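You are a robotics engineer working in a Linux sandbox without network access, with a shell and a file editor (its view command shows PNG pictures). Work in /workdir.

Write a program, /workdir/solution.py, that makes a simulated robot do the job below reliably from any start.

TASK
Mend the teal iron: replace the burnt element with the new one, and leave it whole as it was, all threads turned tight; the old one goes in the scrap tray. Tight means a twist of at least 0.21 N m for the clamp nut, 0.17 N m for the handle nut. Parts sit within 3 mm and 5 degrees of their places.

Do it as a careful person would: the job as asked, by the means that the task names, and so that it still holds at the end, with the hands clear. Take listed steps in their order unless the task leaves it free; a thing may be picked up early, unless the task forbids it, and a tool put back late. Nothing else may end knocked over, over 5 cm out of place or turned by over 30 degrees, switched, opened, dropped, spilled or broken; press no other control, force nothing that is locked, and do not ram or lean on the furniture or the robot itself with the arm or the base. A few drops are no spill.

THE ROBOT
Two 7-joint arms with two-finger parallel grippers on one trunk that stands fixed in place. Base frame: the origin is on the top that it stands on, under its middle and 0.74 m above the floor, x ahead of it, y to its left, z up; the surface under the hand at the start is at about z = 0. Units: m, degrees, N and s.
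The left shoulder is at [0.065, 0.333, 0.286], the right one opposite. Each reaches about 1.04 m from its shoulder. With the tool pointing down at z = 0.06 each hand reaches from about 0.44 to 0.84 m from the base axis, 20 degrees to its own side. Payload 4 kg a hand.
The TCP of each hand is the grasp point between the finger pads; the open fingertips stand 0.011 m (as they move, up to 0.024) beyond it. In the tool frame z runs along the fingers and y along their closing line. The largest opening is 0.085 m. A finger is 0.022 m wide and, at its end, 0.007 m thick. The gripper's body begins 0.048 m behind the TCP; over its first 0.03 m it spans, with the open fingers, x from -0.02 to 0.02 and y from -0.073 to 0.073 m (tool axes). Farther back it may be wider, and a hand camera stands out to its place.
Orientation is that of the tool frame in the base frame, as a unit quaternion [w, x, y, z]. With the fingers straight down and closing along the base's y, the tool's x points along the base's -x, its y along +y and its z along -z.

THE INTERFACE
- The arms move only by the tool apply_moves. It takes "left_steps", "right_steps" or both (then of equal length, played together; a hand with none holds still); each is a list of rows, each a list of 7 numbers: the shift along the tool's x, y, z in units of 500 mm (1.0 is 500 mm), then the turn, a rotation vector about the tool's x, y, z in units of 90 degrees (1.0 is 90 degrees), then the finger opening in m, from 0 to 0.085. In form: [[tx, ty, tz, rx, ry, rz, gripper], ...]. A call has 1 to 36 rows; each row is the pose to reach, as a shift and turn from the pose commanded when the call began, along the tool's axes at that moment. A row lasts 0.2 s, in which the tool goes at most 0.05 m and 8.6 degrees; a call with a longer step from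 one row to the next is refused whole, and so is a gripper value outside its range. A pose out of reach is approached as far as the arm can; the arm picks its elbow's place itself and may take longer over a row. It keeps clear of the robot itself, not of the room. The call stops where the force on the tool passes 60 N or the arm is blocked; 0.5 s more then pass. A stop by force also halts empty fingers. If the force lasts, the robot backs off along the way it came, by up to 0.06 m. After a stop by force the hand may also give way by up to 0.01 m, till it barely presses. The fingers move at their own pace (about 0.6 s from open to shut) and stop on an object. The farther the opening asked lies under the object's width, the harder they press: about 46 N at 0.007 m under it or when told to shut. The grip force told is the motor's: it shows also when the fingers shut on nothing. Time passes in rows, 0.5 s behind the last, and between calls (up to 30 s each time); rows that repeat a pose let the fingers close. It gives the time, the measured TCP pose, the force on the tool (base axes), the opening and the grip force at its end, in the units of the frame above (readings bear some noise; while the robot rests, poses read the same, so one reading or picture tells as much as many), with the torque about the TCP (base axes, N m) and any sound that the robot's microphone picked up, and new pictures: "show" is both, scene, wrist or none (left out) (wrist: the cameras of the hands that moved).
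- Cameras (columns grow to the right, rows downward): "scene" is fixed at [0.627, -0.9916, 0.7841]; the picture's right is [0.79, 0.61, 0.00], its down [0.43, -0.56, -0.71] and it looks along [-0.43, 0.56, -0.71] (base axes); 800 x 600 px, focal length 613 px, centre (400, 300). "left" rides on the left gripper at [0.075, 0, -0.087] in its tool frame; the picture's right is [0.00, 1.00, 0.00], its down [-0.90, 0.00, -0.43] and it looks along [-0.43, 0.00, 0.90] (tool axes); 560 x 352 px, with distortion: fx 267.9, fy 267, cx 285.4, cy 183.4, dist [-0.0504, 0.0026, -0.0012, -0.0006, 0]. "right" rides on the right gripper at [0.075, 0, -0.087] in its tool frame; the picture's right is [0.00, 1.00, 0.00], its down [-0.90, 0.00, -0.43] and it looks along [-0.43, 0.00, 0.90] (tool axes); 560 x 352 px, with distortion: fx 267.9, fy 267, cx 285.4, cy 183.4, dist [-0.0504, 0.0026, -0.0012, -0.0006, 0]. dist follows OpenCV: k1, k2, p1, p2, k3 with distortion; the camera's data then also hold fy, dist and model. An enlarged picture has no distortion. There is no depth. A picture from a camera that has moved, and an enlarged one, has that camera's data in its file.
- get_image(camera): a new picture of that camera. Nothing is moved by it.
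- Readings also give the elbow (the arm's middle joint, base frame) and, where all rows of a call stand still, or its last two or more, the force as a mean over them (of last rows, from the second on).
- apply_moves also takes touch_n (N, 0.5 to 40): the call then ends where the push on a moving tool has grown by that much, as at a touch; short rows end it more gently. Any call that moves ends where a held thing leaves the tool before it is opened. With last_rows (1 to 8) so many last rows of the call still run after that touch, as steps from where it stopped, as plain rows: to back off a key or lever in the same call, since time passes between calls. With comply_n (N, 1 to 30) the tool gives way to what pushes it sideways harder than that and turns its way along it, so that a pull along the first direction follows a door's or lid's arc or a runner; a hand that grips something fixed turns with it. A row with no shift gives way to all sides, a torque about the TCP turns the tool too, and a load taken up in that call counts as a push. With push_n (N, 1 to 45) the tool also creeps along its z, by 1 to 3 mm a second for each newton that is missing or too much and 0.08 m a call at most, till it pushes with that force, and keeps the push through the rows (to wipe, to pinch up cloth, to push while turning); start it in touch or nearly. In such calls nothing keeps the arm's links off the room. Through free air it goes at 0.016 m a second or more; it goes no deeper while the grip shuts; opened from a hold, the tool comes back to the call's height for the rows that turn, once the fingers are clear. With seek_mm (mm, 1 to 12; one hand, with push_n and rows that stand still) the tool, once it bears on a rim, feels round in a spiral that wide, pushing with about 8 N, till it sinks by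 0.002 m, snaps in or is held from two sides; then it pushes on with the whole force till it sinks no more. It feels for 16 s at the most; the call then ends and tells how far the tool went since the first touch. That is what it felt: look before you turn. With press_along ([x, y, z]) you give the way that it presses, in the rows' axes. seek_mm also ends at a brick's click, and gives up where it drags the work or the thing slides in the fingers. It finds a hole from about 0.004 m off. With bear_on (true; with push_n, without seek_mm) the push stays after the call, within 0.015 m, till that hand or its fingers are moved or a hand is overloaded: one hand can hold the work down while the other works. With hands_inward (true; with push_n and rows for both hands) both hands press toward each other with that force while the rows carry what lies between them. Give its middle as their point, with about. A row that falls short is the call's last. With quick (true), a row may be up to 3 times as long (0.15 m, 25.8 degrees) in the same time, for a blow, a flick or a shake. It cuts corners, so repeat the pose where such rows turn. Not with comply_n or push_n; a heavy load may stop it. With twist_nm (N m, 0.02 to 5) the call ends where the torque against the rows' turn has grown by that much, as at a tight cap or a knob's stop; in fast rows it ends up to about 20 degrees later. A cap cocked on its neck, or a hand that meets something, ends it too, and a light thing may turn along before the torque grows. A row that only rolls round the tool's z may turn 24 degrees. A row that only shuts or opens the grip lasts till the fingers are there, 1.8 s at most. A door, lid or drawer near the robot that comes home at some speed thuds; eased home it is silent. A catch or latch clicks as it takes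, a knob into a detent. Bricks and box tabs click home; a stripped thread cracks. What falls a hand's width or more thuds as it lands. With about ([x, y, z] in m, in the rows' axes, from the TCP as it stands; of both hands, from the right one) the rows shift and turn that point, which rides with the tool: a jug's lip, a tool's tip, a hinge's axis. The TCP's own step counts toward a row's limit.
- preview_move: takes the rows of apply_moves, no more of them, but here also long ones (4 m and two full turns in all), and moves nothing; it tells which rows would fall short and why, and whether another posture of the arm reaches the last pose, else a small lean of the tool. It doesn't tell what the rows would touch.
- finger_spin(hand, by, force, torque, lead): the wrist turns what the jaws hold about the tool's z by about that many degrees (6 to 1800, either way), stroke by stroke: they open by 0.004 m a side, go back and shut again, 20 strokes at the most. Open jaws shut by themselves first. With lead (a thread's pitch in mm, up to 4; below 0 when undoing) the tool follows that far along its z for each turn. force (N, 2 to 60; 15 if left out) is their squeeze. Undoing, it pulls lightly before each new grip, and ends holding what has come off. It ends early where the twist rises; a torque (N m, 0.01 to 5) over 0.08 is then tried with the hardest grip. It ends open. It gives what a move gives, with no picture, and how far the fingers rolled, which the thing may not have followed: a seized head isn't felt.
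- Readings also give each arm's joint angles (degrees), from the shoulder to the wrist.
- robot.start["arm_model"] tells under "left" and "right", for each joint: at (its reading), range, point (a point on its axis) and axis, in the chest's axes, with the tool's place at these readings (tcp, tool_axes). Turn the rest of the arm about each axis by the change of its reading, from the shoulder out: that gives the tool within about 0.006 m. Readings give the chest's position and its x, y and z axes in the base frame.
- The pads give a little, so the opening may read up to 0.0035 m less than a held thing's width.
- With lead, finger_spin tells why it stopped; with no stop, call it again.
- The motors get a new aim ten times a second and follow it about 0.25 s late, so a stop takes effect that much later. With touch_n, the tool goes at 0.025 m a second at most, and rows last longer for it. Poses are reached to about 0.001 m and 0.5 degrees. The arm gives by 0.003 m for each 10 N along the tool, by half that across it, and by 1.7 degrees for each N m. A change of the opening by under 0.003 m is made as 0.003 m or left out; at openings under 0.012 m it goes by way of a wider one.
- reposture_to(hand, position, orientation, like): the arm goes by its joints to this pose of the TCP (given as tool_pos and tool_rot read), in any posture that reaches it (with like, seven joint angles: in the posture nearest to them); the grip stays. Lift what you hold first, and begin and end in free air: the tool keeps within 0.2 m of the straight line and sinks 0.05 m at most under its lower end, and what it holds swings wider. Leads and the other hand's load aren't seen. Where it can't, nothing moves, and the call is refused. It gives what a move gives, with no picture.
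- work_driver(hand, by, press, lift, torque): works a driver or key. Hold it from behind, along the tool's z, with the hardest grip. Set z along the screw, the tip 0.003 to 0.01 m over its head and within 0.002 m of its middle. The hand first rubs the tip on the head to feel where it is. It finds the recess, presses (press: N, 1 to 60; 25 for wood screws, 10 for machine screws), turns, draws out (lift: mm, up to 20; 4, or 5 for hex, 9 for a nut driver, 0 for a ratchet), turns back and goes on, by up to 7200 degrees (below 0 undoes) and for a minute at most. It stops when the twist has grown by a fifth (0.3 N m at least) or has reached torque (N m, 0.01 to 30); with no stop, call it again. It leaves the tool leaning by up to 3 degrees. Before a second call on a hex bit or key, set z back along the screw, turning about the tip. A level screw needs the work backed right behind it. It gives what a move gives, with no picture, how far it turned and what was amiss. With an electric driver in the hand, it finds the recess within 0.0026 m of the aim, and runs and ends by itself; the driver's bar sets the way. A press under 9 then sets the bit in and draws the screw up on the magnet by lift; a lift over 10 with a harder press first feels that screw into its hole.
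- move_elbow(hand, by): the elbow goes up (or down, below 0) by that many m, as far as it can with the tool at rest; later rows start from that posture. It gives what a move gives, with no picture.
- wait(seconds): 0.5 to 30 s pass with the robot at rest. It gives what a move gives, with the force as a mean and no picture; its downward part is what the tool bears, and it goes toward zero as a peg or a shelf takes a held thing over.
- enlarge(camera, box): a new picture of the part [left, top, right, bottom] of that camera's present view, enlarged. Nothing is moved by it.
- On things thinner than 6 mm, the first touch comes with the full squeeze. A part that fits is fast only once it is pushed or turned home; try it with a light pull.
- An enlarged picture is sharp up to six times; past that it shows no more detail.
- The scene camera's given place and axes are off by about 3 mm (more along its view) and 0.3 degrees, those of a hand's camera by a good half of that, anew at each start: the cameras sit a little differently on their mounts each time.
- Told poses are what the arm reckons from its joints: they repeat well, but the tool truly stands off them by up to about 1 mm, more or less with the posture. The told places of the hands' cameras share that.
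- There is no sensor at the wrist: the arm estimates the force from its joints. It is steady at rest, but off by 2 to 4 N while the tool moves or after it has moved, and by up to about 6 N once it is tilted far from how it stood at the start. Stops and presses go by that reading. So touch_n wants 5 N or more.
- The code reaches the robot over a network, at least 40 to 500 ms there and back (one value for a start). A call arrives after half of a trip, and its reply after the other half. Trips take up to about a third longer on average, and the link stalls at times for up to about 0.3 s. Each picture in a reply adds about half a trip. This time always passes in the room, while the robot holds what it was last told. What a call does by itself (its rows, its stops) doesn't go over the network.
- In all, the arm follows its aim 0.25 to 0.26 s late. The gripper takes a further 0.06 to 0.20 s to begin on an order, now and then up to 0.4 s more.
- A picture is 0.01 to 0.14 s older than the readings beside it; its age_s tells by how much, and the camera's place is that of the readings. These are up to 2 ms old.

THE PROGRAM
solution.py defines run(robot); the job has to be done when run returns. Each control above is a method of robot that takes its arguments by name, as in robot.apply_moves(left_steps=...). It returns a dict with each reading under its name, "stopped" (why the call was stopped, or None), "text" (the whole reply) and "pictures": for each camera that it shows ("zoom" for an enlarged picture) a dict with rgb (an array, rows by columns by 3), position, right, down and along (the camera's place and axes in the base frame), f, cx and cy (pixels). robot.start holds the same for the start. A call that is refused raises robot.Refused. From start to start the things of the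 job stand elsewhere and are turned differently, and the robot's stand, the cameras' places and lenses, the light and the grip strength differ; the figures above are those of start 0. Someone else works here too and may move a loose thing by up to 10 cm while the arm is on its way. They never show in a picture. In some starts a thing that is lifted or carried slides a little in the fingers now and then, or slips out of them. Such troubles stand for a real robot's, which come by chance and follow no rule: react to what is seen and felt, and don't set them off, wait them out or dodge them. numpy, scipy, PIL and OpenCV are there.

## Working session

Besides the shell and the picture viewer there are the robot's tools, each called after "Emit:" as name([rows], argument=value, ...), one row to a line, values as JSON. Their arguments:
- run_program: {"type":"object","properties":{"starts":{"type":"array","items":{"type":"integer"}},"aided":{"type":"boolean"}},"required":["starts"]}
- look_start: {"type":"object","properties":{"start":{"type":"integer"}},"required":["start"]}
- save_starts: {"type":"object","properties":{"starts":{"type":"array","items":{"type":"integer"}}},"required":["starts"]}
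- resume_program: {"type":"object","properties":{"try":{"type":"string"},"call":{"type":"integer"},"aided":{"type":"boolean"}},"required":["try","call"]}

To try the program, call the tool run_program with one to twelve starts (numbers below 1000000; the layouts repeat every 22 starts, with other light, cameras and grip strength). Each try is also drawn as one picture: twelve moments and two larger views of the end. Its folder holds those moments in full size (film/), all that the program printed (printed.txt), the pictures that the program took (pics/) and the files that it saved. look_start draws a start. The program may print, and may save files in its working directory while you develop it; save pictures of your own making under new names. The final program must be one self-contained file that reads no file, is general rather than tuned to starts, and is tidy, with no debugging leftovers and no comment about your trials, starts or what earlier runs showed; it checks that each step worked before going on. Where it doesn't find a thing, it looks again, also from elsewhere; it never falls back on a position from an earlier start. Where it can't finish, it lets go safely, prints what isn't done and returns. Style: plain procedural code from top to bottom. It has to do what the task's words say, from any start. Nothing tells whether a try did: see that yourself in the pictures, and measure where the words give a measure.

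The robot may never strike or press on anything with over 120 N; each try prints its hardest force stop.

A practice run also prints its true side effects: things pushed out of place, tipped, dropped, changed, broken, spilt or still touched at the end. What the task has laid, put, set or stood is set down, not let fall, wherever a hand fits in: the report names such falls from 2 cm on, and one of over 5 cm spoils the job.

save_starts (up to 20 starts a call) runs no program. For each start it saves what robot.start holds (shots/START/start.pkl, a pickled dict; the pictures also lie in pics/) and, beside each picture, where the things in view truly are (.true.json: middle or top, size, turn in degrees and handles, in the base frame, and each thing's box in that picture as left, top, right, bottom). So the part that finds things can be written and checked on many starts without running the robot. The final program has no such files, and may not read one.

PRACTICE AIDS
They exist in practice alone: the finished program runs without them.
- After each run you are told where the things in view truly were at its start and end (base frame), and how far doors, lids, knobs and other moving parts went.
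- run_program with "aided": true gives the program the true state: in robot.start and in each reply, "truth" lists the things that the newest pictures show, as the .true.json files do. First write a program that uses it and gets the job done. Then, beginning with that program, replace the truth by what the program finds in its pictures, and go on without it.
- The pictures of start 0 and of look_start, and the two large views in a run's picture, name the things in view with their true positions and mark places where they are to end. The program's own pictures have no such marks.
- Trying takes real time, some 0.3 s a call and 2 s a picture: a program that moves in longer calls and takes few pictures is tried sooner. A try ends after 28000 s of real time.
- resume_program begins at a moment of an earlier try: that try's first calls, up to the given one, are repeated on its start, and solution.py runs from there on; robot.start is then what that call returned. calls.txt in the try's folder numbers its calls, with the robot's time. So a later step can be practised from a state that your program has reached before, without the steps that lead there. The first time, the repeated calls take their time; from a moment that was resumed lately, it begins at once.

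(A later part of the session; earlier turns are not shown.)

```bash
cd /workdir; cat src/e_see.py
```

```text
# ---------------------------------------------------------------- seeing

def camera_pose(picture):
    T = np.eye(4)
    T[:3] = np.array([picture[key] for key in ('right', 'down', 'along', 'position')]).T
    return T


def pixels(view, points):
    local = moved(np.linalg.inv(view['pose']), points)
    return local[..., :2] / np.maximum(local[..., 2:], 0.01) * view['f'] + view['centre']


def present_view(camera):
    """Where a camera is now, and its lens."""
    start = NOW['robot'].start
    picture = start['pictures'][camera]
    T = camera_pose(picture)
    if camera in HANDS:
        T = tool(camera) @ ARM[camera]['mount']
    return dict(pose=T, f=picture['f'], centre=np.array([picture['cx'], picture['cy']]), size=np.array(picture['rgb'].shape[1::-1]))


def snapshot(camera, points=None, margin=0.02):
    """An enlarged, and so undistorted, picture of the points, or of all that the camera sees."""
    view = present_view(camera)
    size = view['size']
    low, high = np.zeros(2), size
    if points is not None:
        seen = pixels(view, (points[:, None] + margin * np.r_[np.eye(3), -np.eye(3)]).reshape(-1, 3))
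        low, high = np.clip(seen.min(0), 0, size), np.clip(seen.max(0), 0, size)
    half = size / 2 * max(((high - low) / size).max(), 1 / 6)
    middle = np.clip((low + high) / 2, half, size - half)
    picture = command('enlarge', camera=camera, box=np.r_[middle - half, middle + half].round().astype(int).tolist())['pictures']['zoom']
    T = camera_pose(picture)
    if camera in HANDS:
        T[:3, 3] += tool(camera)[:3, :3] @ ARM[camera]['shift']
    return dict(camera=camera, pose=T, f=picture['f'], centre=np.array([picture['cx'], picture['cy']]),
                size=np.array(picture['rgb'].shape[1::-1]), rgb=picture['rgb'], screens=screens())


def screens():
    """What may hide an edge from a camera: the hands and the parts, each with its pose, prisms and margin."""
    found = [(name, T, LOOKS[name][0], 0.0008) for name, T in PLACE.items() if name in SEAT or name == 'sole']
    for hand in HANDS:
        prisms = [(slab(a[0], b[0], (b[1] - a[1]) / 2, v=(a[1] + b[1]) / 2)[::10], a[2], b[2])
                  for a, b in hand_boxes(NOW[hand + '_gripper_width'])[:7]]
        found.append((hand, tool(hand), prisms, 0.0005))
    return found


def rim(outline, z, step=0.0025):
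    """An edge round an outline, as rows of a point and the edge's direction there."""
    points, directions = spaced(outline, step)
    return np.c_[at_height(points, z), at_height(directions, 0)]


def hole(radius, u, z, v=0.):
    return rim(disc(radius, u, v), z, 0.0012)


def line(a, b, step=0.0025):
    way = np.subtract(b, a)
    points = np.linspace(a, b, int(np.linalg.norm(way) / step) + 3)[1:-1]
    return np.c_[points, np.tile(way / np.linalg.norm(way), (len(points), 1))]


def walls(outline):
    """The outward normals of an outline's sides, and the corners at which they begin."""
    sides = np.roll(outline, -1, 0) - outline
    real = np.linalg.norm(sides, axis=1) > 1e-6
    return sides[real, ::-1] * [1, -1] / np.linalg.norm(sides[real], axis=1)[:, None], outline[real]


def shaded(eye, points, prisms, margin):
    """Which points lie behind any of the prisms, grown by the margin, as seen from the eye."""
    behind = np.zeros(len(points), bool)
    for outline, bottom, top in prisms:
        normals, starts = walls(outline)
        levels = np.r_[(normals * starts).sum(1), -bottom, top] + margin
        normals = np.r_[at_height(normals, 0), [[0, 0, -1], [0, 0, 1]]]
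        a, b = normals @ eye - levels, points @ normals.T - levels
        crossing = a / (a - b + 1e-12)
        enters = np.where(a > 0, np.where(b < 0, crossing, 2), 0).max(1)
        behind |= enters < np.where((a <= 0) & (b > 0), crossing, 1).min(1)
    return behind


def edges(name, eye):
    """The edges of a thing that an eye sees, all in the thing's own frame."""
    prisms, marks = LOOKS[name]
    found = list(marks)
    for outline, bottom, top in prisms:
        normals, starts = walls(outline)
        facing = ((eye[:2] - starts) * normals).sum(1) > 0
        found += [line([*corner, bottom], [*corner, top]) for corner in starts[facing != np.roll(facing, 1)]]
    found = np.concatenate(found)
    return found[~shaded(eye, found[:, :3], prisms, -0.0002)]


def edges_in(view, name, T):
    """The edges of a thing at T that are in the picture and behind nothing else."""
    eye = view['pose'][None, :3, 3]
    found = edges(name, moved(np.linalg.inv(T), eye)[0])
    points = moved(T, found[:, :3])
    at = pixels(view, points)
    shown = ((at > 3) & (at < view['size'] - 4)).all(1)
    for other, frame, prisms, margin in view['screens']:
        if other != name and (name in SKIN or other in HANDS):
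            back = np.linalg.inv(frame)
            shown[shown] = ~shaded(moved(back, eye)[0], moved(back, points[shown]), prisms, margin)
    return found[shown]


def slopes(view, blur):
    """For each pixel, how strong an edge passes there and its doubled angle's cosine and sine times that."""
    blur = 2 ** (round(2 * np.log2(np.clip(blur, 0.7, 8))) / 2)
    if blur not in view:
        image = cv2.GaussianBlur(np.sqrt(view['rgb'].astype(np.float32) / 255 + 0.02), (0, 0), blur)
        x, y = (cv2.Sobel(image, -1, *way) * (blur * 0.31) for way in ((1, 0), (0, 1)))
        view[blur] = np.stack([x * x + y * y, x * x - y * y, 2 * x * y], -1).mean(2)
    return view[blur]


def drawn(view, found, T):
    """Where edges show in a picture for each pose T, and their normals there."""
    at = pixels(view, moved(T, found[:, :3]))
    along = pixels(view, moved(T, found[:, :3] + 0.001 * found[:, 3:])) - at
    return at, along[..., ::-1] * [1, -1] / (np.linalg.norm(along, axis=-1, keepdims=True) + 1e-9)


def across(field, at, normal):
    """The strength of the picture's edges at those pixels, and how much of it lies across the normals."""
    at = at.astype(np.float32).reshape(-1, *at.shape[-2:])
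    total, cosine, sine = np.moveaxis(cv2.remap(field, at, None, cv2.INTER_LINEAR), -1, 0)
    return total, cosine * (normal[..., 0] ** 2 - normal[..., 1] ** 2) + sine * 2 * normal[..., 0] * normal[..., 1]


def pixel_size(view, T):
    return np.linalg.norm(T[:3, 3] - view['pose'][:3, 3]) / view['f']


def support(view, found, T, blur):
    """For each pose T, the sum of how well the picture bears out each edge point: 1 at best, 0 by chance."""
    field = slopes(view, blur / pixel_size(view, T[len(T) // 2]))
    sums = []
    for some in np.array_split(T, len(T) // 2000 + 1):
        total, agreeing = across(field, *drawn(view, found, some))
        sums.append((agreeing / (total + FAINT ** 2)).sum(1))
    return np.concatenate(sums)


def refine(views, name, T, spread, reach, frame=None):
    """Draw a thing's pose onto the edges that lie within reach; spread tells how freely, along the frame's axes."""
    frame = pose(*T[:3, 3]) if frame is None else frame
    back, change = np.linalg.inv(frame) @ T, np.zeros(6)
    for reach in np.geomspace(reach, 0.0005, 7):
        poses = frame @ matrices((change + 0.01 * np.eye(7, 6, -1)) * spread) @ back
        rows, wants = [np.eye(6)], [-change]
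        for view in views:
            found = edges_in(view, name, poses[0])
            if len(found):
                size = pixel_size(view, poses[0])
                at, normal = drawn(view, found, poses)
                width = max(reach / size, 1.5)
                offsets = np.linspace(-1.5 * width, 1.5 * width, 41)
                total, agreeing = across(slopes(view, max(width / 4, 0.00015 / size)), at[0] + offsets[:, None, None] * normal[0], normal[0])
                strength = np.sqrt(np.maximum(agreeing, 0))
                peak = (strength >= np.roll(strength, 1, 0)) & (strength >= np.roll(strength, -1, 0))
                merit = (peak * strength / (strength + FAINT) * np.exp(-(offsets[:, None] / width) ** 2))[1:-1]
                weight = merit.max(0) * size / max(0.0005, size)
                rows.append(weight[:, None] * ((at[1:] - at[0]) * normal[0]).sum(2).T / 0.01)
                wants.append(weight * offsets[1:-1][merit.argmax(0)])
        change += np.linalg.lstsq(np.concatenate(rows), np.concatenate(wants), rcond=None)[0]
    return frame @ matrices(change * spread) @ back


def merit(views, name, T):
    """How well the pictures bear out a thing at T; the less of it they show, the less that can be."""
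    found = [edges_in(view, name, T) for view in views]
    total = sum(support(view, some, T[None], 0.0003)[0] for view, some in zip(views, found) if len(some))
    return total / (sum(map(len, found)) + sum(map(len, LOOKS[name][1])) / 20)


def looks(prisms, *marks):
    """A thing's prisms and its edges: their rims, and the marks."""
    return prisms, [rim(outline, z) for outline, bottom, top in prisms for z in (bottom, top)] + list(marks)


def stacked(*names):
    """The looks of parts as they sit on the iron."""
    prisms, marks = [], []
    for name in names:
        shift = SEAT[name][:3, 3] if name in SEAT else np.zeros(3)
        prisms += [(outline + shift[:2], bottom + shift[2], top + shift[2]) for outline, bottom, top in LOOKS[name][0]]
        marks += [mark + np.r_[shift, 0, 0, 0] for mark in LOOKS[name][1]]
    return prisms, marks


# How freely a fit moves a thing that lies on the level, hangs level, lies askew or has slid in the fingers.
LEVEL = np.array([0.003, 0.003, 0, 2, 0, 0])
HANGING = np.array([0.003, 0.003, 0.002, 2, 0, 0])
ASKEW = np.array([0.005, 0.005, 0.005, 5, 5, 5])
SLID = np.array([0.002, 0.001, 0.002, 1, 2, 0.5])
FAINT = 0.025       # the contrast at which an edge counts half
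BAR = slab(-0.074, 0.074, 0.0144, 0.0125)
NUT_LOOKS = looks([(disc(0.01195), 0, 0.014)], hole(0.0037, 0, 0.014))
ELEMENT_LOOKS = looks(ELEMENT, hole(0.0038, -STUD, 0.003), hole(0.0038, STUD, 0.003), hole(0.00485, 0, 0.003),
                      hole(0.0028, -0.0765, 0.023, 0.01), hole(0.0028, -0.0765, 0.023, -0.01))
LOOKS = {
    'rear nut': NUT_LOOKS, 'front nut': NUT_LOOKS, 'burnt element': ELEMENT_LOOKS, 'new element': ELEMENT_LOOKS,
    'handle': ([(BAR, 0.04, 0.0572)] + [(disc(0.0128, u), 0.004, 0.04) for u in (-STUD, STUD)]
               + [(disc(0.0158, u), 0, 0.003) for u in (-STUD, STUD)],
               [rim(BAR, 0.04), rim(BAR, 0.0572)] + [hole(0.00445, u, z) for u in (-STUD, STUD) for z in (0, 0.058)]
               + [rim(disc(0.0158, u), 0.0005, 0.0018) for u in (-STUD, STUD)]),
    'knob': looks([(disc(0.0177), 0, 0.014)]),
    'hood': ([(SOLIDS['hood'][0][0], 0, 0.002), (boat(-0.088, 0.104, 0.05), 0.002, 0.028), SOLIDS['hood'][1]],
             [rim(SOLIDS['hood'][0][0], 0.001, 0.005), rim(SOLIDS['hood'][1][0], 0.046), rim(SOLIDS['hood'][1][0], 0.034),
              hole(0.0043, -STUD, 0.046), hole(0.0043, STUD, 0.046), hole(0.0054, 0, 0.046)]),
    'clamp nut': looks([(disc(0.01347), 0, 0.013)], hole(0.0049, 0, 0.013)),
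    'plate': looks(SOLIDS['plate'], hole(0.0041, -STUD, 0.011), hole(0.0041, STUD, 0.011), hole(0.0051, 0, 0.011)),
    'sole': ([SOLIDS['sole'][0], (disc(0.0025), 0.016, SPINDLE_TOP), *SOLIDS['sole'][2:]],
             [rim(boat(-0.0935, 0.1152, 0.0557), 0.016), rim(disc(0.0018), SPINDLE_TOP, 0.0007),
              rim(disc(0.00185, -STUD), STUD_TOP, 0.0005), rim(disc(0.00185, STUD), STUD_TOP, 0.0005)]),
    'jig': looks([(slab(-0.1215, 0.13, 0.08), 0, 0.008)]),
    'tray': looks([(slab(-0.107, 0.107, 0.057, 0.012), 0, 0.022)]),
    'leaflet': ([], [line(a, b, 0.006) for a, b in zip(LEAFLET, np.roll(LEAFLET, 1, 0))]),
}
LOOKS['nuts'] = stacked('rear nut', 'front nut')
LOOKS['iron'] = stacked('jig', 'hood', 'handle', 'rear nut', 'front nut')


def around(T, reach, turn, step):
    """A grid of poses, shifted and turned from T in the level."""
    shifts, yaws = (np.arange(-(span // by), span // by + 1) * by for span, by in ((reach, step), (turn, 800 * step)))
    poses = np.tile(matrices(np.outer(yaws, [0, 0, 0, 1, 0, 0])) @ T, (len(shifts), len(shifts), 1, 1, 1))
    poses[..., :3, 3] = T[:3, 3] + np.stack(np.meshgrid(shifts, shifts, [0]), -1)
    return poses.reshape(-1, 4, 4)


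def likeliest(view, found, poses, blur, count):
    """A few of the poses, all well apart, that a picture bears out best; the worst are sifted out on few edges."""
    at = pixels(view, poses[:, :3, 3])
    poses = poses[((at > -0.2 * view['size']) & (at < 1.2 * view['size'])).all(1)]
    for points, kept in ((24, 6000), (150, 400)):
        if len(poses) and len(found):
            poses = poses[np.argsort(-support(view, found[::len(found) // points + 1], poses, blur))[:kept]]
    best = []
    for T in poses:
        if len(best) < count and all(apart(T, other) > 4 * blur for other in best):
            best.append(T)
    return best


def best_fit(views, name, poses):
    return max(((merit(views, name, T), T) for T in poses), key=lambda fit: fit[0], default=(0, None))


def fitted(view, name, T, reach=0.006, turn=4, spread=LEVEL):
    """The pose near T that fits a picture best, and how well."""
    step = max(reach / 6, 0.0005)
    starts = likeliest(view, edges_in(view, name, T), around(T, reach, turn * (name not in ROUND), step), step / 2, 2)
    spread = spread * [1, 1, 1, name not in ROUND, 1, 1]
    return best_fit([view], name, [refine([view], name, start, spread, 2 * step) for start in starts] or [T])


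def fitted_in_hand(view, name, T):
    """The same for a held part, which may have slid along the pads or swung between them."""
    level = best_fit([view], name, [fitted(view, name, pose(z=z) @ T, 0.003, 1, HANGING)[1] for z in (-0.002, 0, 0.002)])
    frame, slides = tool(view['camera']), np.arange(-0.012, 0.0121, 0.001)
    grid = np.stack(np.meshgrid(slides, [0], slides, [0], np.arange(-12, 13, 1.5), [0]), -1).reshape(-1, 6)
    starts = likeliest(view, edges_in(view, name, T), frame @ matrices(grid) @ np.linalg.inv(frame) @ T, 0.0006, 3)
    slid = best_fit([view], name, [refine([view], name, start, SLID, 0.002, frame) for start in starts])
    return slid if slid[0] > level[0] + 0.08 else level


def searched(view, name, T, reach, turn=180):
    """Some poses within reach of T, and lying as it does, at which a picture may show a thing."""
    found = edges(name, moved(np.linalg.inv(T), T[None, :3, 3] + [0, 0, 2])[0])
    step = 0.003 if name in ROUND else 0.005
    return likeliest(view, found, around(T, reach, turn * (name not in ROUND), step), step / 2, 4)


def teal(view):
    """Where a picture is teal."""
    if 'teal' not in view:
        red, green, blue = np.moveaxis(cv2.GaussianBlur(view['rgb'].astype(np.float32), (0, 0), 1), -1, 0)
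        view['teal'] = ((green > 1.25 * red + 4) & (blue > 0.6 * green) & (blue < 1.2 * green)).astype(np.uint8)
    return view['teal']


def teal_at(view, points):
    return cv2.remap(teal(view), pixels(view, points).astype(np.float32), None, cv2.INTER_NEAREST) > 0


def teal_misfit(view, T):
    """How far the handle at T is from covering just the teal of a picture, in parts of its own area."""
    covered = np.zeros_like(teal(view))
    for outline, bottom, top in LOOKS['handle'][0]:
        at = pixels(view, moved(T, np.r_[at_height(outline, bottom), at_height(outline, top)]))
        cv2.fillConvexPoly(covered, cv2.convexHull(at.round().astype(np.int32)), 1)
    return (covered != teal(view)).sum() * pixel_size(view, T) ** 2 / 0.005


def iron_in(view):
    """The pose of the whole iron on its jig that a picture bears out best, and how well."""
    spots = np.stack(np.meshgrid(np.arange(-0.3, 0.95, 0.008), np.arange(-0.95, 0.95, 0.008), [0]), -1)[:, :, 0]
    bar, scored = at_height([[u, 0] for u in np.linspace(-0.04, 0.04, 5)], 0.113), []
    for yaw in range(0, 360, 8):
        some = spots[sum(teal_at(view, spots + point) for point in moved(pose(yaw=yaw), bar)) >= 4]
        for cell in np.unique(some // 0.2, axis=0):
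            poses = matrices([[*spot, yaw, 0, 0] for spot in some[(some // 0.2 == cell).all(1)]])
            found = edges('iron', moved(np.linalg.inv(poses[0]), view['pose'][None, :3, 3])[0])[::4]
            scores = support(view, found, poses, 0.003) / len(found)
            scored.append((scores.max(), poses[scores.argmax()]))
    starts = [T for _, T in sorted(scored, key=lambda fit: -fit[0])[:6]]
    return best_fit([view], 'iron', [refine([view], 'iron', T, LEVEL * 4, 0.008) for T in starts])


# ---------------------------------------------------------------- finding the things

def note(name, T):
    """Keep a thing's pose; the parts on the iron go along with its sole."""
    for part in FITTED if name == 'sole' else ():
        PLACE[part] = T @ np.linalg.inv(PLACE['sole']) @ PLACE[part]
    PLACE[name] = T


def close_up(hand, name, T):
    return snapshot(hand, moved(T, SKIN[name]))


def sighted(name, hand):
    """Look at a thing where it should be; tell whether it is there, and note just how it lies.

    A part that sits on both studs is placed best by them."""
    if name not in ROUND and at_home(name):
        PLACE[name] = seat(name)
        name = 'sole'
    view = close_up(hand, name, PLACE[name])
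    score, T = fitted(view, name, PLACE[name], *((0.003, 1.5) if name == 'sole' else ()))
    if score < (0.2 if name == 'sole' else 0.36):
        return False
    note(name, T)
    return True


def check_hold(hand):
    """Look at how a part hangs in the fingers; tell whether it has slid there."""
    follow_hand(hand)
    name = ARM[hand]['part']
    if name in ROUND:
        return False
    before = PLACE[name]
    score, T = fitted_in_hand(close_up(hand, name, before), name, before)
    if score > 0.36:
        PLACE[name], ARM[hand]['hold'] = T, np.linalg.inv(T) @ tool(hand)
    return score <= 0.36 or apart(before, T) > 0.0045


def element_clings(hand):
    """Whether the burnt element has come up with the plate."""
    name, rise = 'burnt element', PLACE['plate'][2, 3] - SEAT['plate'][2, 3]
    view = close_up(hand, name, PLACE[name])
    lying, lifted = (fitted(view, name, pose(z=z) @ PLACE[name], 0.003, 1, HANGING)[0] for z in (0, rise))
    return lifted > lying


def lookouts(point):
    """Points of the bench, first the one given, and a wide picture of each from above."""
    others = moved(PLACE['jig'], at_height([[0.16, 0], [-0.16, 0], [0, 0.14], [0.2, 0.2], [-0.2, 0.2], [0, -0.1]], 0))
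    others = sorted(others, key=lambda other: np.linalg.norm(other - point))
    for count, spot in enumerate([point] * 3 + others):
        routes = (plan_view(hand, spot, distance, 120 * count) for distance in (0.4, 0.34, 0.48) for hand in by_reach(spot))
        route = next(filter(None, routes), None)
        if route:
            begin(route, WIDE)
            yield spot, snapshot(route['hand'])


def resting(name, spot, thorough):
    """The ways in which a thing may lie at a spot: on the bench, or else up on something."""
    yaw = numbers(PLACE[name])[3]
    if name not in SEAT:
        return [pose(*spot[:2], 0, yaw)]
    ways = itertools.product((0, 90, 180) if name == 'handle' else (0,), (0, 0.02, 0.046, 0.075) if thorough else (0,))
    return [pose(*spot[:2], z, yaw) @ lying(name, roll) for roll, z in ways]


def tipped(view, name, T):
    """Poses that a picture shows much as it does T, but with the thing tipped one way or another."""
    pivot = pose(z=SKIN[name][:, 2].max() - 0.009)
    ray = (view['pose'] - T @ pivot)[:3, 3]
    rolls = range(0, 360, 20) if name == 'handle' else (0, 12, -12, 25, -25)
    for pitch, roll in itertools.product((0, 8, -8), rolls):
        U = T @ pivot @ pose(roll=-numbers(T)[5]) @ pose(pitch=pitch, roll=roll) @ np.linalg.inv(pivot)
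        sunk = moved(T, SKIN[name])[:, 2].min() - moved(U, SKIN[name])[:, 2].min()
        yield pose(*ray * sunk / ray[2]) @ U


def settled(view, name, T):
    """The pose near T that fits a picture best, and how well: a level one, unless the thing clearly lies askew."""
    level = fitted(view, name, T)
    if name in ROUND or name not in SEAT:
        return level
    askew = [refine([view], name, U, ASKEW, 0.004) for U in tipped(view, name, level[1])]
    fits = [level] + [(merit([view], name, U) - 0.06, U) for U in askew if apart(U, level[1]) > 0.005]
    return max(fits, key=lambda fit: fit[0] - (teal_misfit(view, fit[1]) if name == 'handle' else 0))


def locate(name):
    """Search the bench for a thing; the longer that takes, the poorer a fit will do."""
    best = 0, None
    for count, (spot, view) in enumerate(lookouts(PLACE[name][:3, 3] * [1, 1, 0])):
        rough = [T for way in resting(name, spot, count > 0) for T in searched(view, name, way, 0.16)]
        fits = [fitted(view, name, pose(z=TRAY_FLOOR * (name in SEAT and in_tray(name, T))) @ T) for T in rough]
        for _, T in sorted(fits, key=lambda fit: -fit[0])[:2]:
            best = max(best, settled(close_up(view['camera'], name, T), name, T), key=lambda fit: fit[0])
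        if name in SEAT and np.linalg.norm((spot - PLACE['sole'][:3, 3])[:2]) < 0.1:
            score, T = fitted(close_up(view['camera'], name, seat(name)), name, seat(name), 0.003, 1.5, HANGING)
            best = max(best, (score + 0.12, T), key=lambda fit: fit[0])
        if best[0] > max(0.54 - 0.05 * count, 0.36):
            turned = name == 'handle' and best[1][:3, 0] @ PLACE[name][:3, 0] < 0
            note(name, best[1] @ pose(yaw=180 * turned))
            if name in SEAT:
                (FITTED.add if over_iron(name, PLACE[name]) else FITTED.discard)(name)
            return
    raise Trouble('the %s is nowhere to be seen' % name)


def find_iron():
    """Look for the iron with every camera, and then as each wrist rolls round."""
    for camera, roll in [(camera, None) for camera in ('scene',) + HANDS] + list(itertools.product(HANDS, (-2.4, -0.8, 0.8, 2.4))):
        if roll:
            rolled(camera, roll)
        score, T = iron_in(snapshot(camera))
        if score > 0.41:
            return T
    raise Trouble('the iron is nowhere to be seen')


def find_leaflet():
    """Look for the leaflet that stands between the iron and the wall."""
    guess, views, starts = PLACE['jig'] @ pose(0, 0.3), [], []
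    for view in itertools.chain([snapshot('scene')], (view for _, view in lookouts(moved(guess, np.array([[0, -0.1, 0.12]]))[0]))):
        views.append(view)
        starts += searched(view, 'leaflet', guess, 0.16, 24)
        score, T = best_fit(views, 'leaflet', [refine(views, 'leaflet', T, LEVEL * 4, 0.008) for T in starts])
        if score > 0.5 - 0.04 * len(views):
            return T
    raise Trouble('the leaflet is nowhere to be seen')


def calibrate(hand):
    """Find how far a hand's camera sits from where it is told, by looking at the nuts as the wrist rolls."""
    top = PLACE['sole'] @ pose(z=STUD_TOP)
    options = [[numbers(top @ pose(0, 0, 0, yaw, lean, 180) @ pose(z=-0.09))] for lean in range(0, 55, 9) for yaw in range(0, 360, 20)]
    for _ in range(6):
        found = first_clear(hand, options, WIDE, obstacles(hand))
        if not found:
            break
        begin(dict(hand=hand, posture=found[1], keys=options[found[0]]), WIDE)
        note('sole', fitted(snapshot(hand), 'iron', PLACE['sole'], 0.03)[1])
        options, posture, sights = options[found[0] + 3:], joints(hand), []
        for roll in np.linspace(-2.5, 2.5, 6) * (1 if posture[6] < 0 else -1):
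            q = np.r_[posture[:6], roll]
            if joint_line_clear(hand, joints(hand), q, obstacles(hand)) and rolled(hand, roll):
                view = snapshot(hand, moved(PLACE['sole'], at_height([[-STUD, 0], [STUD, 0]], STUD_TOP)), 0.03)
                score, T = best_fit([view], 'nuts', [fitted(view, 'nuts', pose(z=z) @ PLACE['sole'], 0.012, 2, HANGING * 2)[1]
                                                     for z in (-0.004, 0, 0.004)])
                if score > 0.4:
                    sights.append((tool(hand)[:3, :3], T))
        if len(sights) > 2:
            terms = np.concatenate([np.c_[-turn, np.eye(3, 2)] for turn, _ in sights])
            seen = np.concatenate([T[:3, 3] for _, T in sights])
            answer = np.linalg.lstsq(terms, seen, rcond=None)[0]
            if np.abs(terms @ answer - seen).max() < 0.002:
                ARM[hand]['shift'] += answer[:3]
                note('sole', pose(*answer[3:], 0, np.mean([numbers(T, numbers(top))[3] for _, T in sights])))
                return
    raise Trouble('the %s camera gets no clear sight of the nuts' % hand)


def survey():
    """Find the iron and all that stands round it."""
    PLACE['sole'] = PLACE['jig'] = PLACE['kits'] = PLACE['backdrop'] = find_iron()
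    for name in list(SEAT)[:-1]:
        PLACE[name] = PLACE['sole'] @ SEAT[name]
        FITTED.add(name)
    for hand in HANDS:
        ARM[hand]['rest'] = rest_posture(hand)
    for hand in HANDS:
        rest(hand)
    PLACE['leaflet'] = find_leaflet()
    for hand in by_reach(PLACE['sole'][:3, 3])[::-1]:
        calibrate(hand)
    PLACE['jig'] = PLACE['kits'] = PLACE['backdrop'] = PLACE['sole']
    for name, along in (('tray', -0.2), ('new element', 0.2)):
        PLACE[name] = PLACE['jig'] @ pose(along)
        locate(name)
```

```bash
cd /workdir; cat src/f_job.py
```

```text
# ---------------------------------------------------------------- handling the parts

def come_clear(hand):
    """Take the empty hand straight up; one that leans far is drawn back first."""
    told = ARM[hand]['told']
    if told[2] < 0.165:
        back = numbers(matrices(told) @ pose(z=-0.028 * (abs(told[4]) > 57)), told)
        glide(hand, [back, hovering(back)], 0.02)


def come_down(hand, goal):
    glide(hand, [raised(goal, ARM[hand]['told'][2] - goal[2])])
    if feel(hand, goal) > 0.001:
        raise Trouble('the %s hand met something on its way down' % hand)


def check_grip(name, hand):
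    widths = (GRIP[name][2], 0.016) if 'element' in name else (GRIP[name][2],)
    if min(abs(NOW[hand + '_gripper_width'] - width) for width in widths) > 0.004:
        raise Trouble('the fingers did not close on the %s' % name)


def grasp(name, hand):
    set_fingers(hand, 0)
    check_grip(name, hand)


def release(name, hand):
    follow_hand(hand)
    ARM[hand]['hold'] = None
    set_fingers(hand, GRIP[name][3])


def approach(name, route, alone=True):
    """Look at a part from above and come down round it; tell whether it still lay where the route begins."""
    hand, keys, before = route['hand'], route['keys'], PLACE[name]
    begin(route, GRIP[name][3], alone)
    if not sighted(name, hand):
        locate(name)
    if apart(before, PLACE[name]) > 0.005:
        return False
    grip = numbers(PLACE[name] @ route['hold'], keys[1])
    keys[:3] += grip - keys[1]
    come_down(hand, grip)
    return True


def take(name, route):
    grasp(name, route['hand'])
    ARM[route['hand']].update(hold=route['hold'], part=name)


def line_up(hand, goal):
    """Bring the held part to a pose exactly, as the arm falls a little short of what it is told."""
    for _ in range(4):
        follow_hand(hand)
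        told, now = ARM[hand]['told'], PLACE[ARM[hand]['part']]
        if apart(now, goal) > 0.0003:
            glide(hand, [numbers(goal @ np.linalg.inv(now) @ matrices(told), told)] * 2, 0.01)


def lift(name, route):
    if feel(route['hand'], route['keys'][2], force=10) > 0.002:
        raise Stuck('the %s does not come up' % name)
    FITTED.discard(name)


def part_plate(route):
    """Take the plate off the burnt element, which clings to it unless the fingertips bear on it."""
    hand, keys = route['hand'], route['keys']
    feel(hand, raised(keys[1], -0.009), 0.002, 5, near=0.009)
    take('plate', route)
    lower = tool(hand)[2, 3] - keys[1][2]
    keys[:] = raised(keys, lower)
    ARM[hand]['hold'] = route['hold'] = pose(z=lower) @ route['hold']
    glide(hand, [raised(keys[1], 0.022)])
    follow_hand(hand)
    if element_clings(hand):
        lay_down('plate', hand, keys[1])
        raise Trouble('the burnt element clings to the plate')
    lift('plate', route)


def lay_down(name, hand, goal):
    """Lower a part till it touches, and let go of it there."""
    if feel(hand, raised(goal, 0.012)) or not feel(hand, raised(goal, -0.008), 0.002, near=0.012):
        follow_hand(hand)
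        AVOID.append(moved(PLACE[name], SKIN[name]))
        raise Trouble('the %s found no rest where it should' % name)
    release(name, hand)


def slide_on(name, hand):
    """Lower a part along the studs or the spindle till it is home, and let go of it there."""
    home = seat(name)
    if name in ROUND:
        home[:3, :3] = pose(yaw=numbers(PLACE[name])[3])[:3, :3]
    tips = SPINDLE_TOP if name in ('knob', 'clamp nut') else STUD_TOP
    line_up(hand, pose(z=tips + 0.006 - home[2, 3]) @ home)
    for seek in (2, 4, 0):
        follow_hand(hand)
        feel(hand, raised(ARM[hand]['told'], home[2, 3] - PLACE[name][2, 3] - 0.005), 0.003, near=0.008)
        follow_hand(hand)
        slid = PLACE[name][2, 3] - home[2, 3] > 0.003 and check_hold(hand)
        if PLACE[name][2, 3] - home[2, 3] < (0.0055 if name == 'knob' else 0.003):
            release(name, hand)
            PLACE[name] = home
            FITTED.add(name)
            SPOT.pop(name, None)
            return
        if slid or not seek:
            break
        push(hand, 8, seek_mm=seek)
    raise Trouble('the %s does not go home' % name)


def press_knob(hand):
    """Press the knob home with the shut fingers."""
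    told = ARM[hand]['told']
    top = pose(*PLACE['knob'][:2, 3], SEAT['knob'][2, 3] + SOLIDS['knob'][0][2], *told[3:])
    goal = numbers(top @ pose(0.011 * np.clip(-told[4] / 5, -1, 1), z=-finger_end(0)), told)
    glide(hand, [raised(told, 0.028), raised(goal, 0.012)])
    set_fingers(hand, 0)
    for _ in range(3):
        feel(hand, raised(goal, -0.004), 0.002, near=0.01)
        before = tool(hand)[2, 3]
        push(hand, 45)
        home = 'snap' in NOW['text'] or 0.0012 < before - tool(hand)[2, 3] < 0.005 or before < goal[2] + 0.0005
        glide(hand, [raised(goal, 0.012)])
        if home:
            return set_fingers(hand, GRIP['knob'][3])
    raise Trouble('the knob does not snap home')


def deliver(name, route):
    """Carry a lifted part to the end of its route and leave it there."""
    hand, keys, goal = route['hand'], route['keys'], route['goal']
    glide(hand, keys[3:5])
    slid = check_hold(hand)
    if in_tray(name, goal):
        before = PLACE['tray']
        if not sighted('tray', hand) or apart(before, PLACE['tray']) > 0.005:
            raise Trouble('the tray is not where it was')
    if over_iron(name, goal):
        if slid:
            raise Trouble('the %s has slid in the fingers' % name)
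        slide_on(name, hand)
        if name == 'knob':
            press_knob(hand)
        return come_clear(hand)
    down = numbers(goal @ ARM[hand]['hold'], keys[5]) if slid else keys[5]
    glide(hand, [raised(down, keys[4][2] - down[2])])
    lay_down(name, hand, down)
    PLACE[name] = goal
    come_clear(hand)
    if not sighted(name, hand):
        locate(name)


def set_down(hand):
    """Lay what a hand holds on a free spot, or back on the iron if it has not left the studs."""
    name = ARM[hand]['part']
    check_hold(hand)
    if name not in FITTED:
        spots, cost = free_spots(name)
        routes = (plan_carry(hand, name, [spots[k]], hold=ARM[hand]['hold']) for k in np.argsort(cost)[:400:8])
        route = next(filter(None, routes), None)
        if route and not feel(hand, route['keys'][2], force=10):
            glide(hand, route['keys'][3:5])
    follow_hand(hand)
    feel(hand, raised(ARM[hand]['told'], -0.01 - PLACE[name][2, 3]), 0.004)
    release(name, hand)


def free_hands():
    """After trouble: lay down what is still held, and take both hands up."""
    for hand in HANDS * 2:
        try:
            if ARM[hand]['hold'] is not None:
                set_down(hand)
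            elif ARM[hand]['opening'] == 0:
                set_fingers(hand, min(WIDE, NOW[hand + '_gripper_width'] + 0.012))
            come_clear(hand)
        except Trouble as trouble:
            print(trouble)


def recover(trouble):
    """Get ready for another go, unless this step has gone wrong too often."""
    NOW['troubles'] += 1
    if NOW['troubles'] > 12:
        raise trouble
    print('Trying again, as %s.' % trouble)
    free_hands()


def attempt(name, route):
    """One go at moving a part along its route; if that fails, find out where the part is."""
    hand = route['hand']
    try:
        if over_iron(name, route['goal']):
            begin(dict(route, posture=route['last'], keys=route['keys'][6:]), GRIP[name][3])
            if not sighted('sole', hand):
                raise Trouble('the studs are not where they were')
        if 'helper' in route:
            pull_knob(route)
        elif not approach(name, route):
            return
        elif name == 'plate' and at_home(name) and 'burnt element' in FITTED:
            part_plate(route)
        else:
            take(name, route)
            lift(name, route)
        deliver(name, route)
    except Trouble as trouble:
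        recover(trouble)
        if in_tray(name, route['goal']):
            locate('tray')
        locate(name)
        if isinstance(trouble, Stuck) and name in PITCH:
            undo(name, 2)


def plan_route(name, target):
    if not upright(PLACE[name]):
        goals = righting_goals(name)
    elif target == 'bench':
        return persistently(plan_knob) if name == 'knob' and at_home(name) else persistently(plan_parking, name)
    else:
        goals = tray_goals() if target == 'tray' else [seat(name)]
    return goals and (persistently(plan_move, name, goals) or persistently(plan_staging, name, goals))


def clear_way(name, target):
    """Lay another part elsewhere if it is what keeps this one from its target; tell whether there was one."""
    loose = [other for other in SEAT if other != name and other not in FITTED and not in_tray(other, PLACE[other])]
    for other in sorted(loose, key=lambda other: np.linalg.norm((PLACE[other] - PLACE[name])[:2, 3]))[:4]:
        T = PLACE.pop(other)
        route = plan_route(name, target)
        PLACE[other] = T
        if route:
            keep_free(name, route)
            SPOT.pop(other, None)
            route = persistently(plan_parking, other)
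            if route:
                attempt(other, route)
                return True
    return False


def arrived(name, target):
    if target == 'bench':
        return name not in FITTED and upright(PLACE[name]) and PLACE[name][2, 3] < (0.05 if name == 'plate' else 0.003)
    return in_tray(name, PLACE[name]) if target == 'tray' else at_home(name)


def bring(name, target):
    """Bring a part to the bench, the tray or the iron, however many goes that takes."""
    for _ in range(15):
        if arrived(name, target):
            NOW['troubles'] = 0
            return
        route = plan_route(name, target)
        if route:
            attempt(name, route)
        elif not clear_way(name, target):
            raise Trouble('the %s has no way to the %s' % (name, target))
    raise Trouble('the %s is not on the %s' % (name, target))


def pull_knob(route):
    """Pull the knob off its spindle while the other hand holds the iron down by its hood."""
    hand, helper = route['hand'], route['helper']
    far = helper['hand']
    begin(helper, helper['opening'])
    glide(far, helper['keys'][1:], 0.015)
    try:
        if not feel(far, raised(helper['keys'][1], -0.012), 0.002, near=0.012):
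            raise Trouble('the %s hand did not find the hood' % far)
        push(far, 45, bear_on=True)
        if not approach('knob', route, alone=False):
            raise Trouble('the knob is not where it was')
        take('knob', route)
        for force in (36, 8):
            if not glide(hand, [raised(route['keys'][1], 0.035)], 0.002, touch_n=force):
                break
        lift('knob', route)
    finally:
        glide(far, helper['keys'][::-1], 0.015)
    rest(far)


# ---------------------------------------------------------------- threads

def come_to_nut(name, way):
    """Plan the strokes for a nut, and grip it ready for the first."""
    strokes = persistently(plan_strokes, name, way)
    if not strokes:
        raise Trouble('no room to turn the %s' % name)
    hand = strokes['hand']
    begin(strokes, GRIP[name][3])
    if not sighted(name, hand):
        raise Trouble('the %s is not where it was' % name)
    come_down(hand, round_nut(name, strokes['spins'][:1], strokes['lean'])[0])
    grasp(name, hand)
    return strokes


def leave_nut(name, hand):
    set_fingers(hand, GRIP[name][3])
    come_clear(hand)


def regrip(name, strokes):
    """Let go of the nut, roll back to where the strokes begin, and grip it again."""
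    hand, first = strokes['hand'], strokes['spins'][0]
    told = ARM[hand]['told']
    back = list(round_nut(name, np.linspace(told[3], first, int(abs(told[3] - first) / ROLL) + 2), strokes['lean']))
    play(hand, [told, *back, back[-1]], [GRIP[name][3]] * (len(back) + 1) + [0])
    check_grip(name, hand)


def stroke(name, strokes, press=0., **options):
    """Turn the gripped nut, following its thread; give the turns made and whether the twist ended them."""
    hand, (first, last) = strokes['hand'], strokes['spins'][[0, -1]]
    spins = np.linspace(first, last, int(abs(last - first) / ROLL) + 2)
    height = PLACE[name][2, 3] - SEAT[name][2, 3]
    rise = np.clip(height + PITCH[name] * (spins - first) / 360, 0, (TURNS + 0.3) * PITCH[name]) - height
    keys = round_nut(name, spins, strokes['lean']) + np.outer(rise - press * (spins != first), [0, 0, 1, 0, 0, 0])
    stopped = play(hand, keys[1:], **options)
    at = int(np.argmin(np.abs(spins - ARM[hand]['told'][3])))
    PLACE[name] = pose(z=rise[at]) @ PLACE[name]
    regrip(name, strokes)
    return abs(spins[at] - first) / 360, stopped


def room_for_stroke(name, strokes):
    """Whether the arm, whose elbow wanders from stroke to stroke, can make one more."""
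    hand = strokes['hand']
    path = round_nut(name, np.r_[strokes['spins'], strokes['spins'][-2::-1]], strokes['lean'])
    return (abs(joints(hand)[2]) < 1.2
            and first_clear(hand, [path], GRIP[name][3], obstacles(hand, [name]), joints(hand)) is not None)


def undo(name, turns):
    while turns > 0:
        try:
            strokes, room = come_to_nut(name, 1), True
            while turns > 0 and room:
                turns -= stroke(name, strokes)[0]
                room = room_for_stroke(name, strokes)
            leave_nut(name, strokes['hand'])
        except Trouble as trouble:
            recover(trouble)


def tighten(name):
    """Run a nut down till three strokes in a row end at a twist well above the one asked for; tell whether it did."""
    turns, stops = 0, 0
    while stops < 3 and turns < 2 * TURNS:
        try:
            strokes, room = come_to_nut(name, -1), True
            while stops < 3 and turns < 2 * TURNS and room:
                made, stopped = stroke(name, strokes, 0.0008 * (turns < 1.2), twist_nm=0.3 if turns < TURNS + 2 else 0.25)
                turns, stops = turns + made, stops + 1 if stopped else 0
                room = room_for_stroke(name, strokes)
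            leave_nut(name, strokes['hand'])
        except Trouble as trouble:
            recover(trouble)
    return stops >= 3 and turns > TURNS - 1.5


def unscrew(name):
    undo(name, TURNS + 1)
    bring(name, 'bench')


def screw_on(name):
    """Put a nut on and turn it tight; one that has not found its thread is taken off and put on anew."""
    for _ in range(3):
        bring(name, 'iron')
        if tighten(name):
            PLACE[name] = pose(*PLACE[name][:2, 3], SEAT[name][2, 3])
            return
        unscrew(name)
    raise Trouble('the %s does not run down its thread' % name)


# ---------------------------------------------------------------- the job

def make_room():
    """Keep a spot for each part, and first lay the new element elsewhere if it would not get to the iron else."""
    for _ in range(3):
        if keep_spots():
            return
        kept = dict(SPOT)
        SPOT.clear()
        route = plan_staging('new element', [seat('new element')])
        SPOT.update(kept)
        if not route or apart(route['goal'], PLACE['new element']) < 0.02:
            return
        attempt('new element', route)


def run(robot):
    NOW.update(robot.start, robot=robot, jitter=0, backward=False, care=1, troubles=0)
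    for hand in HANDS:
        ARM[hand] = dict(read_arm(robot.start, hand), told=numbers(tool(hand)), opening=WIDE, hold=None, part=None,
                         mount=np.linalg.inv(tool(hand)) @ camera_pose(robot.start['pictures'][hand]), shift=np.zeros(3))
    parts = list(SEAT)[:7]
    left = ['take the %s off' % name for name in parts] + ['scrap the burnt element']
    left += ['fit the %s' % name for name in ['new element'] + parts[::-1]]
    try:
        survey()
        make_room()
        for name in parts:
            if name in PITCH:
                unscrew(name)
            else:
                bring(name, 'bench')
            left.pop(0)
        bring('burnt element', 'tray')
        left.pop(0)
        for name in ['new element'] + parts[::-1]:
            if name in PITCH:
                screw_on(name)
            else:
                bring(name, 'iron')
            left.pop(0)
        for hand in HANDS:
            rest(hand)
        print('The iron is mended.')
    except (Trouble, robot.Refused) as trouble:
        print('Stopped, as %s. Not done: %s.' % (trouble, '; '.join(left)))
        free_hands()
```

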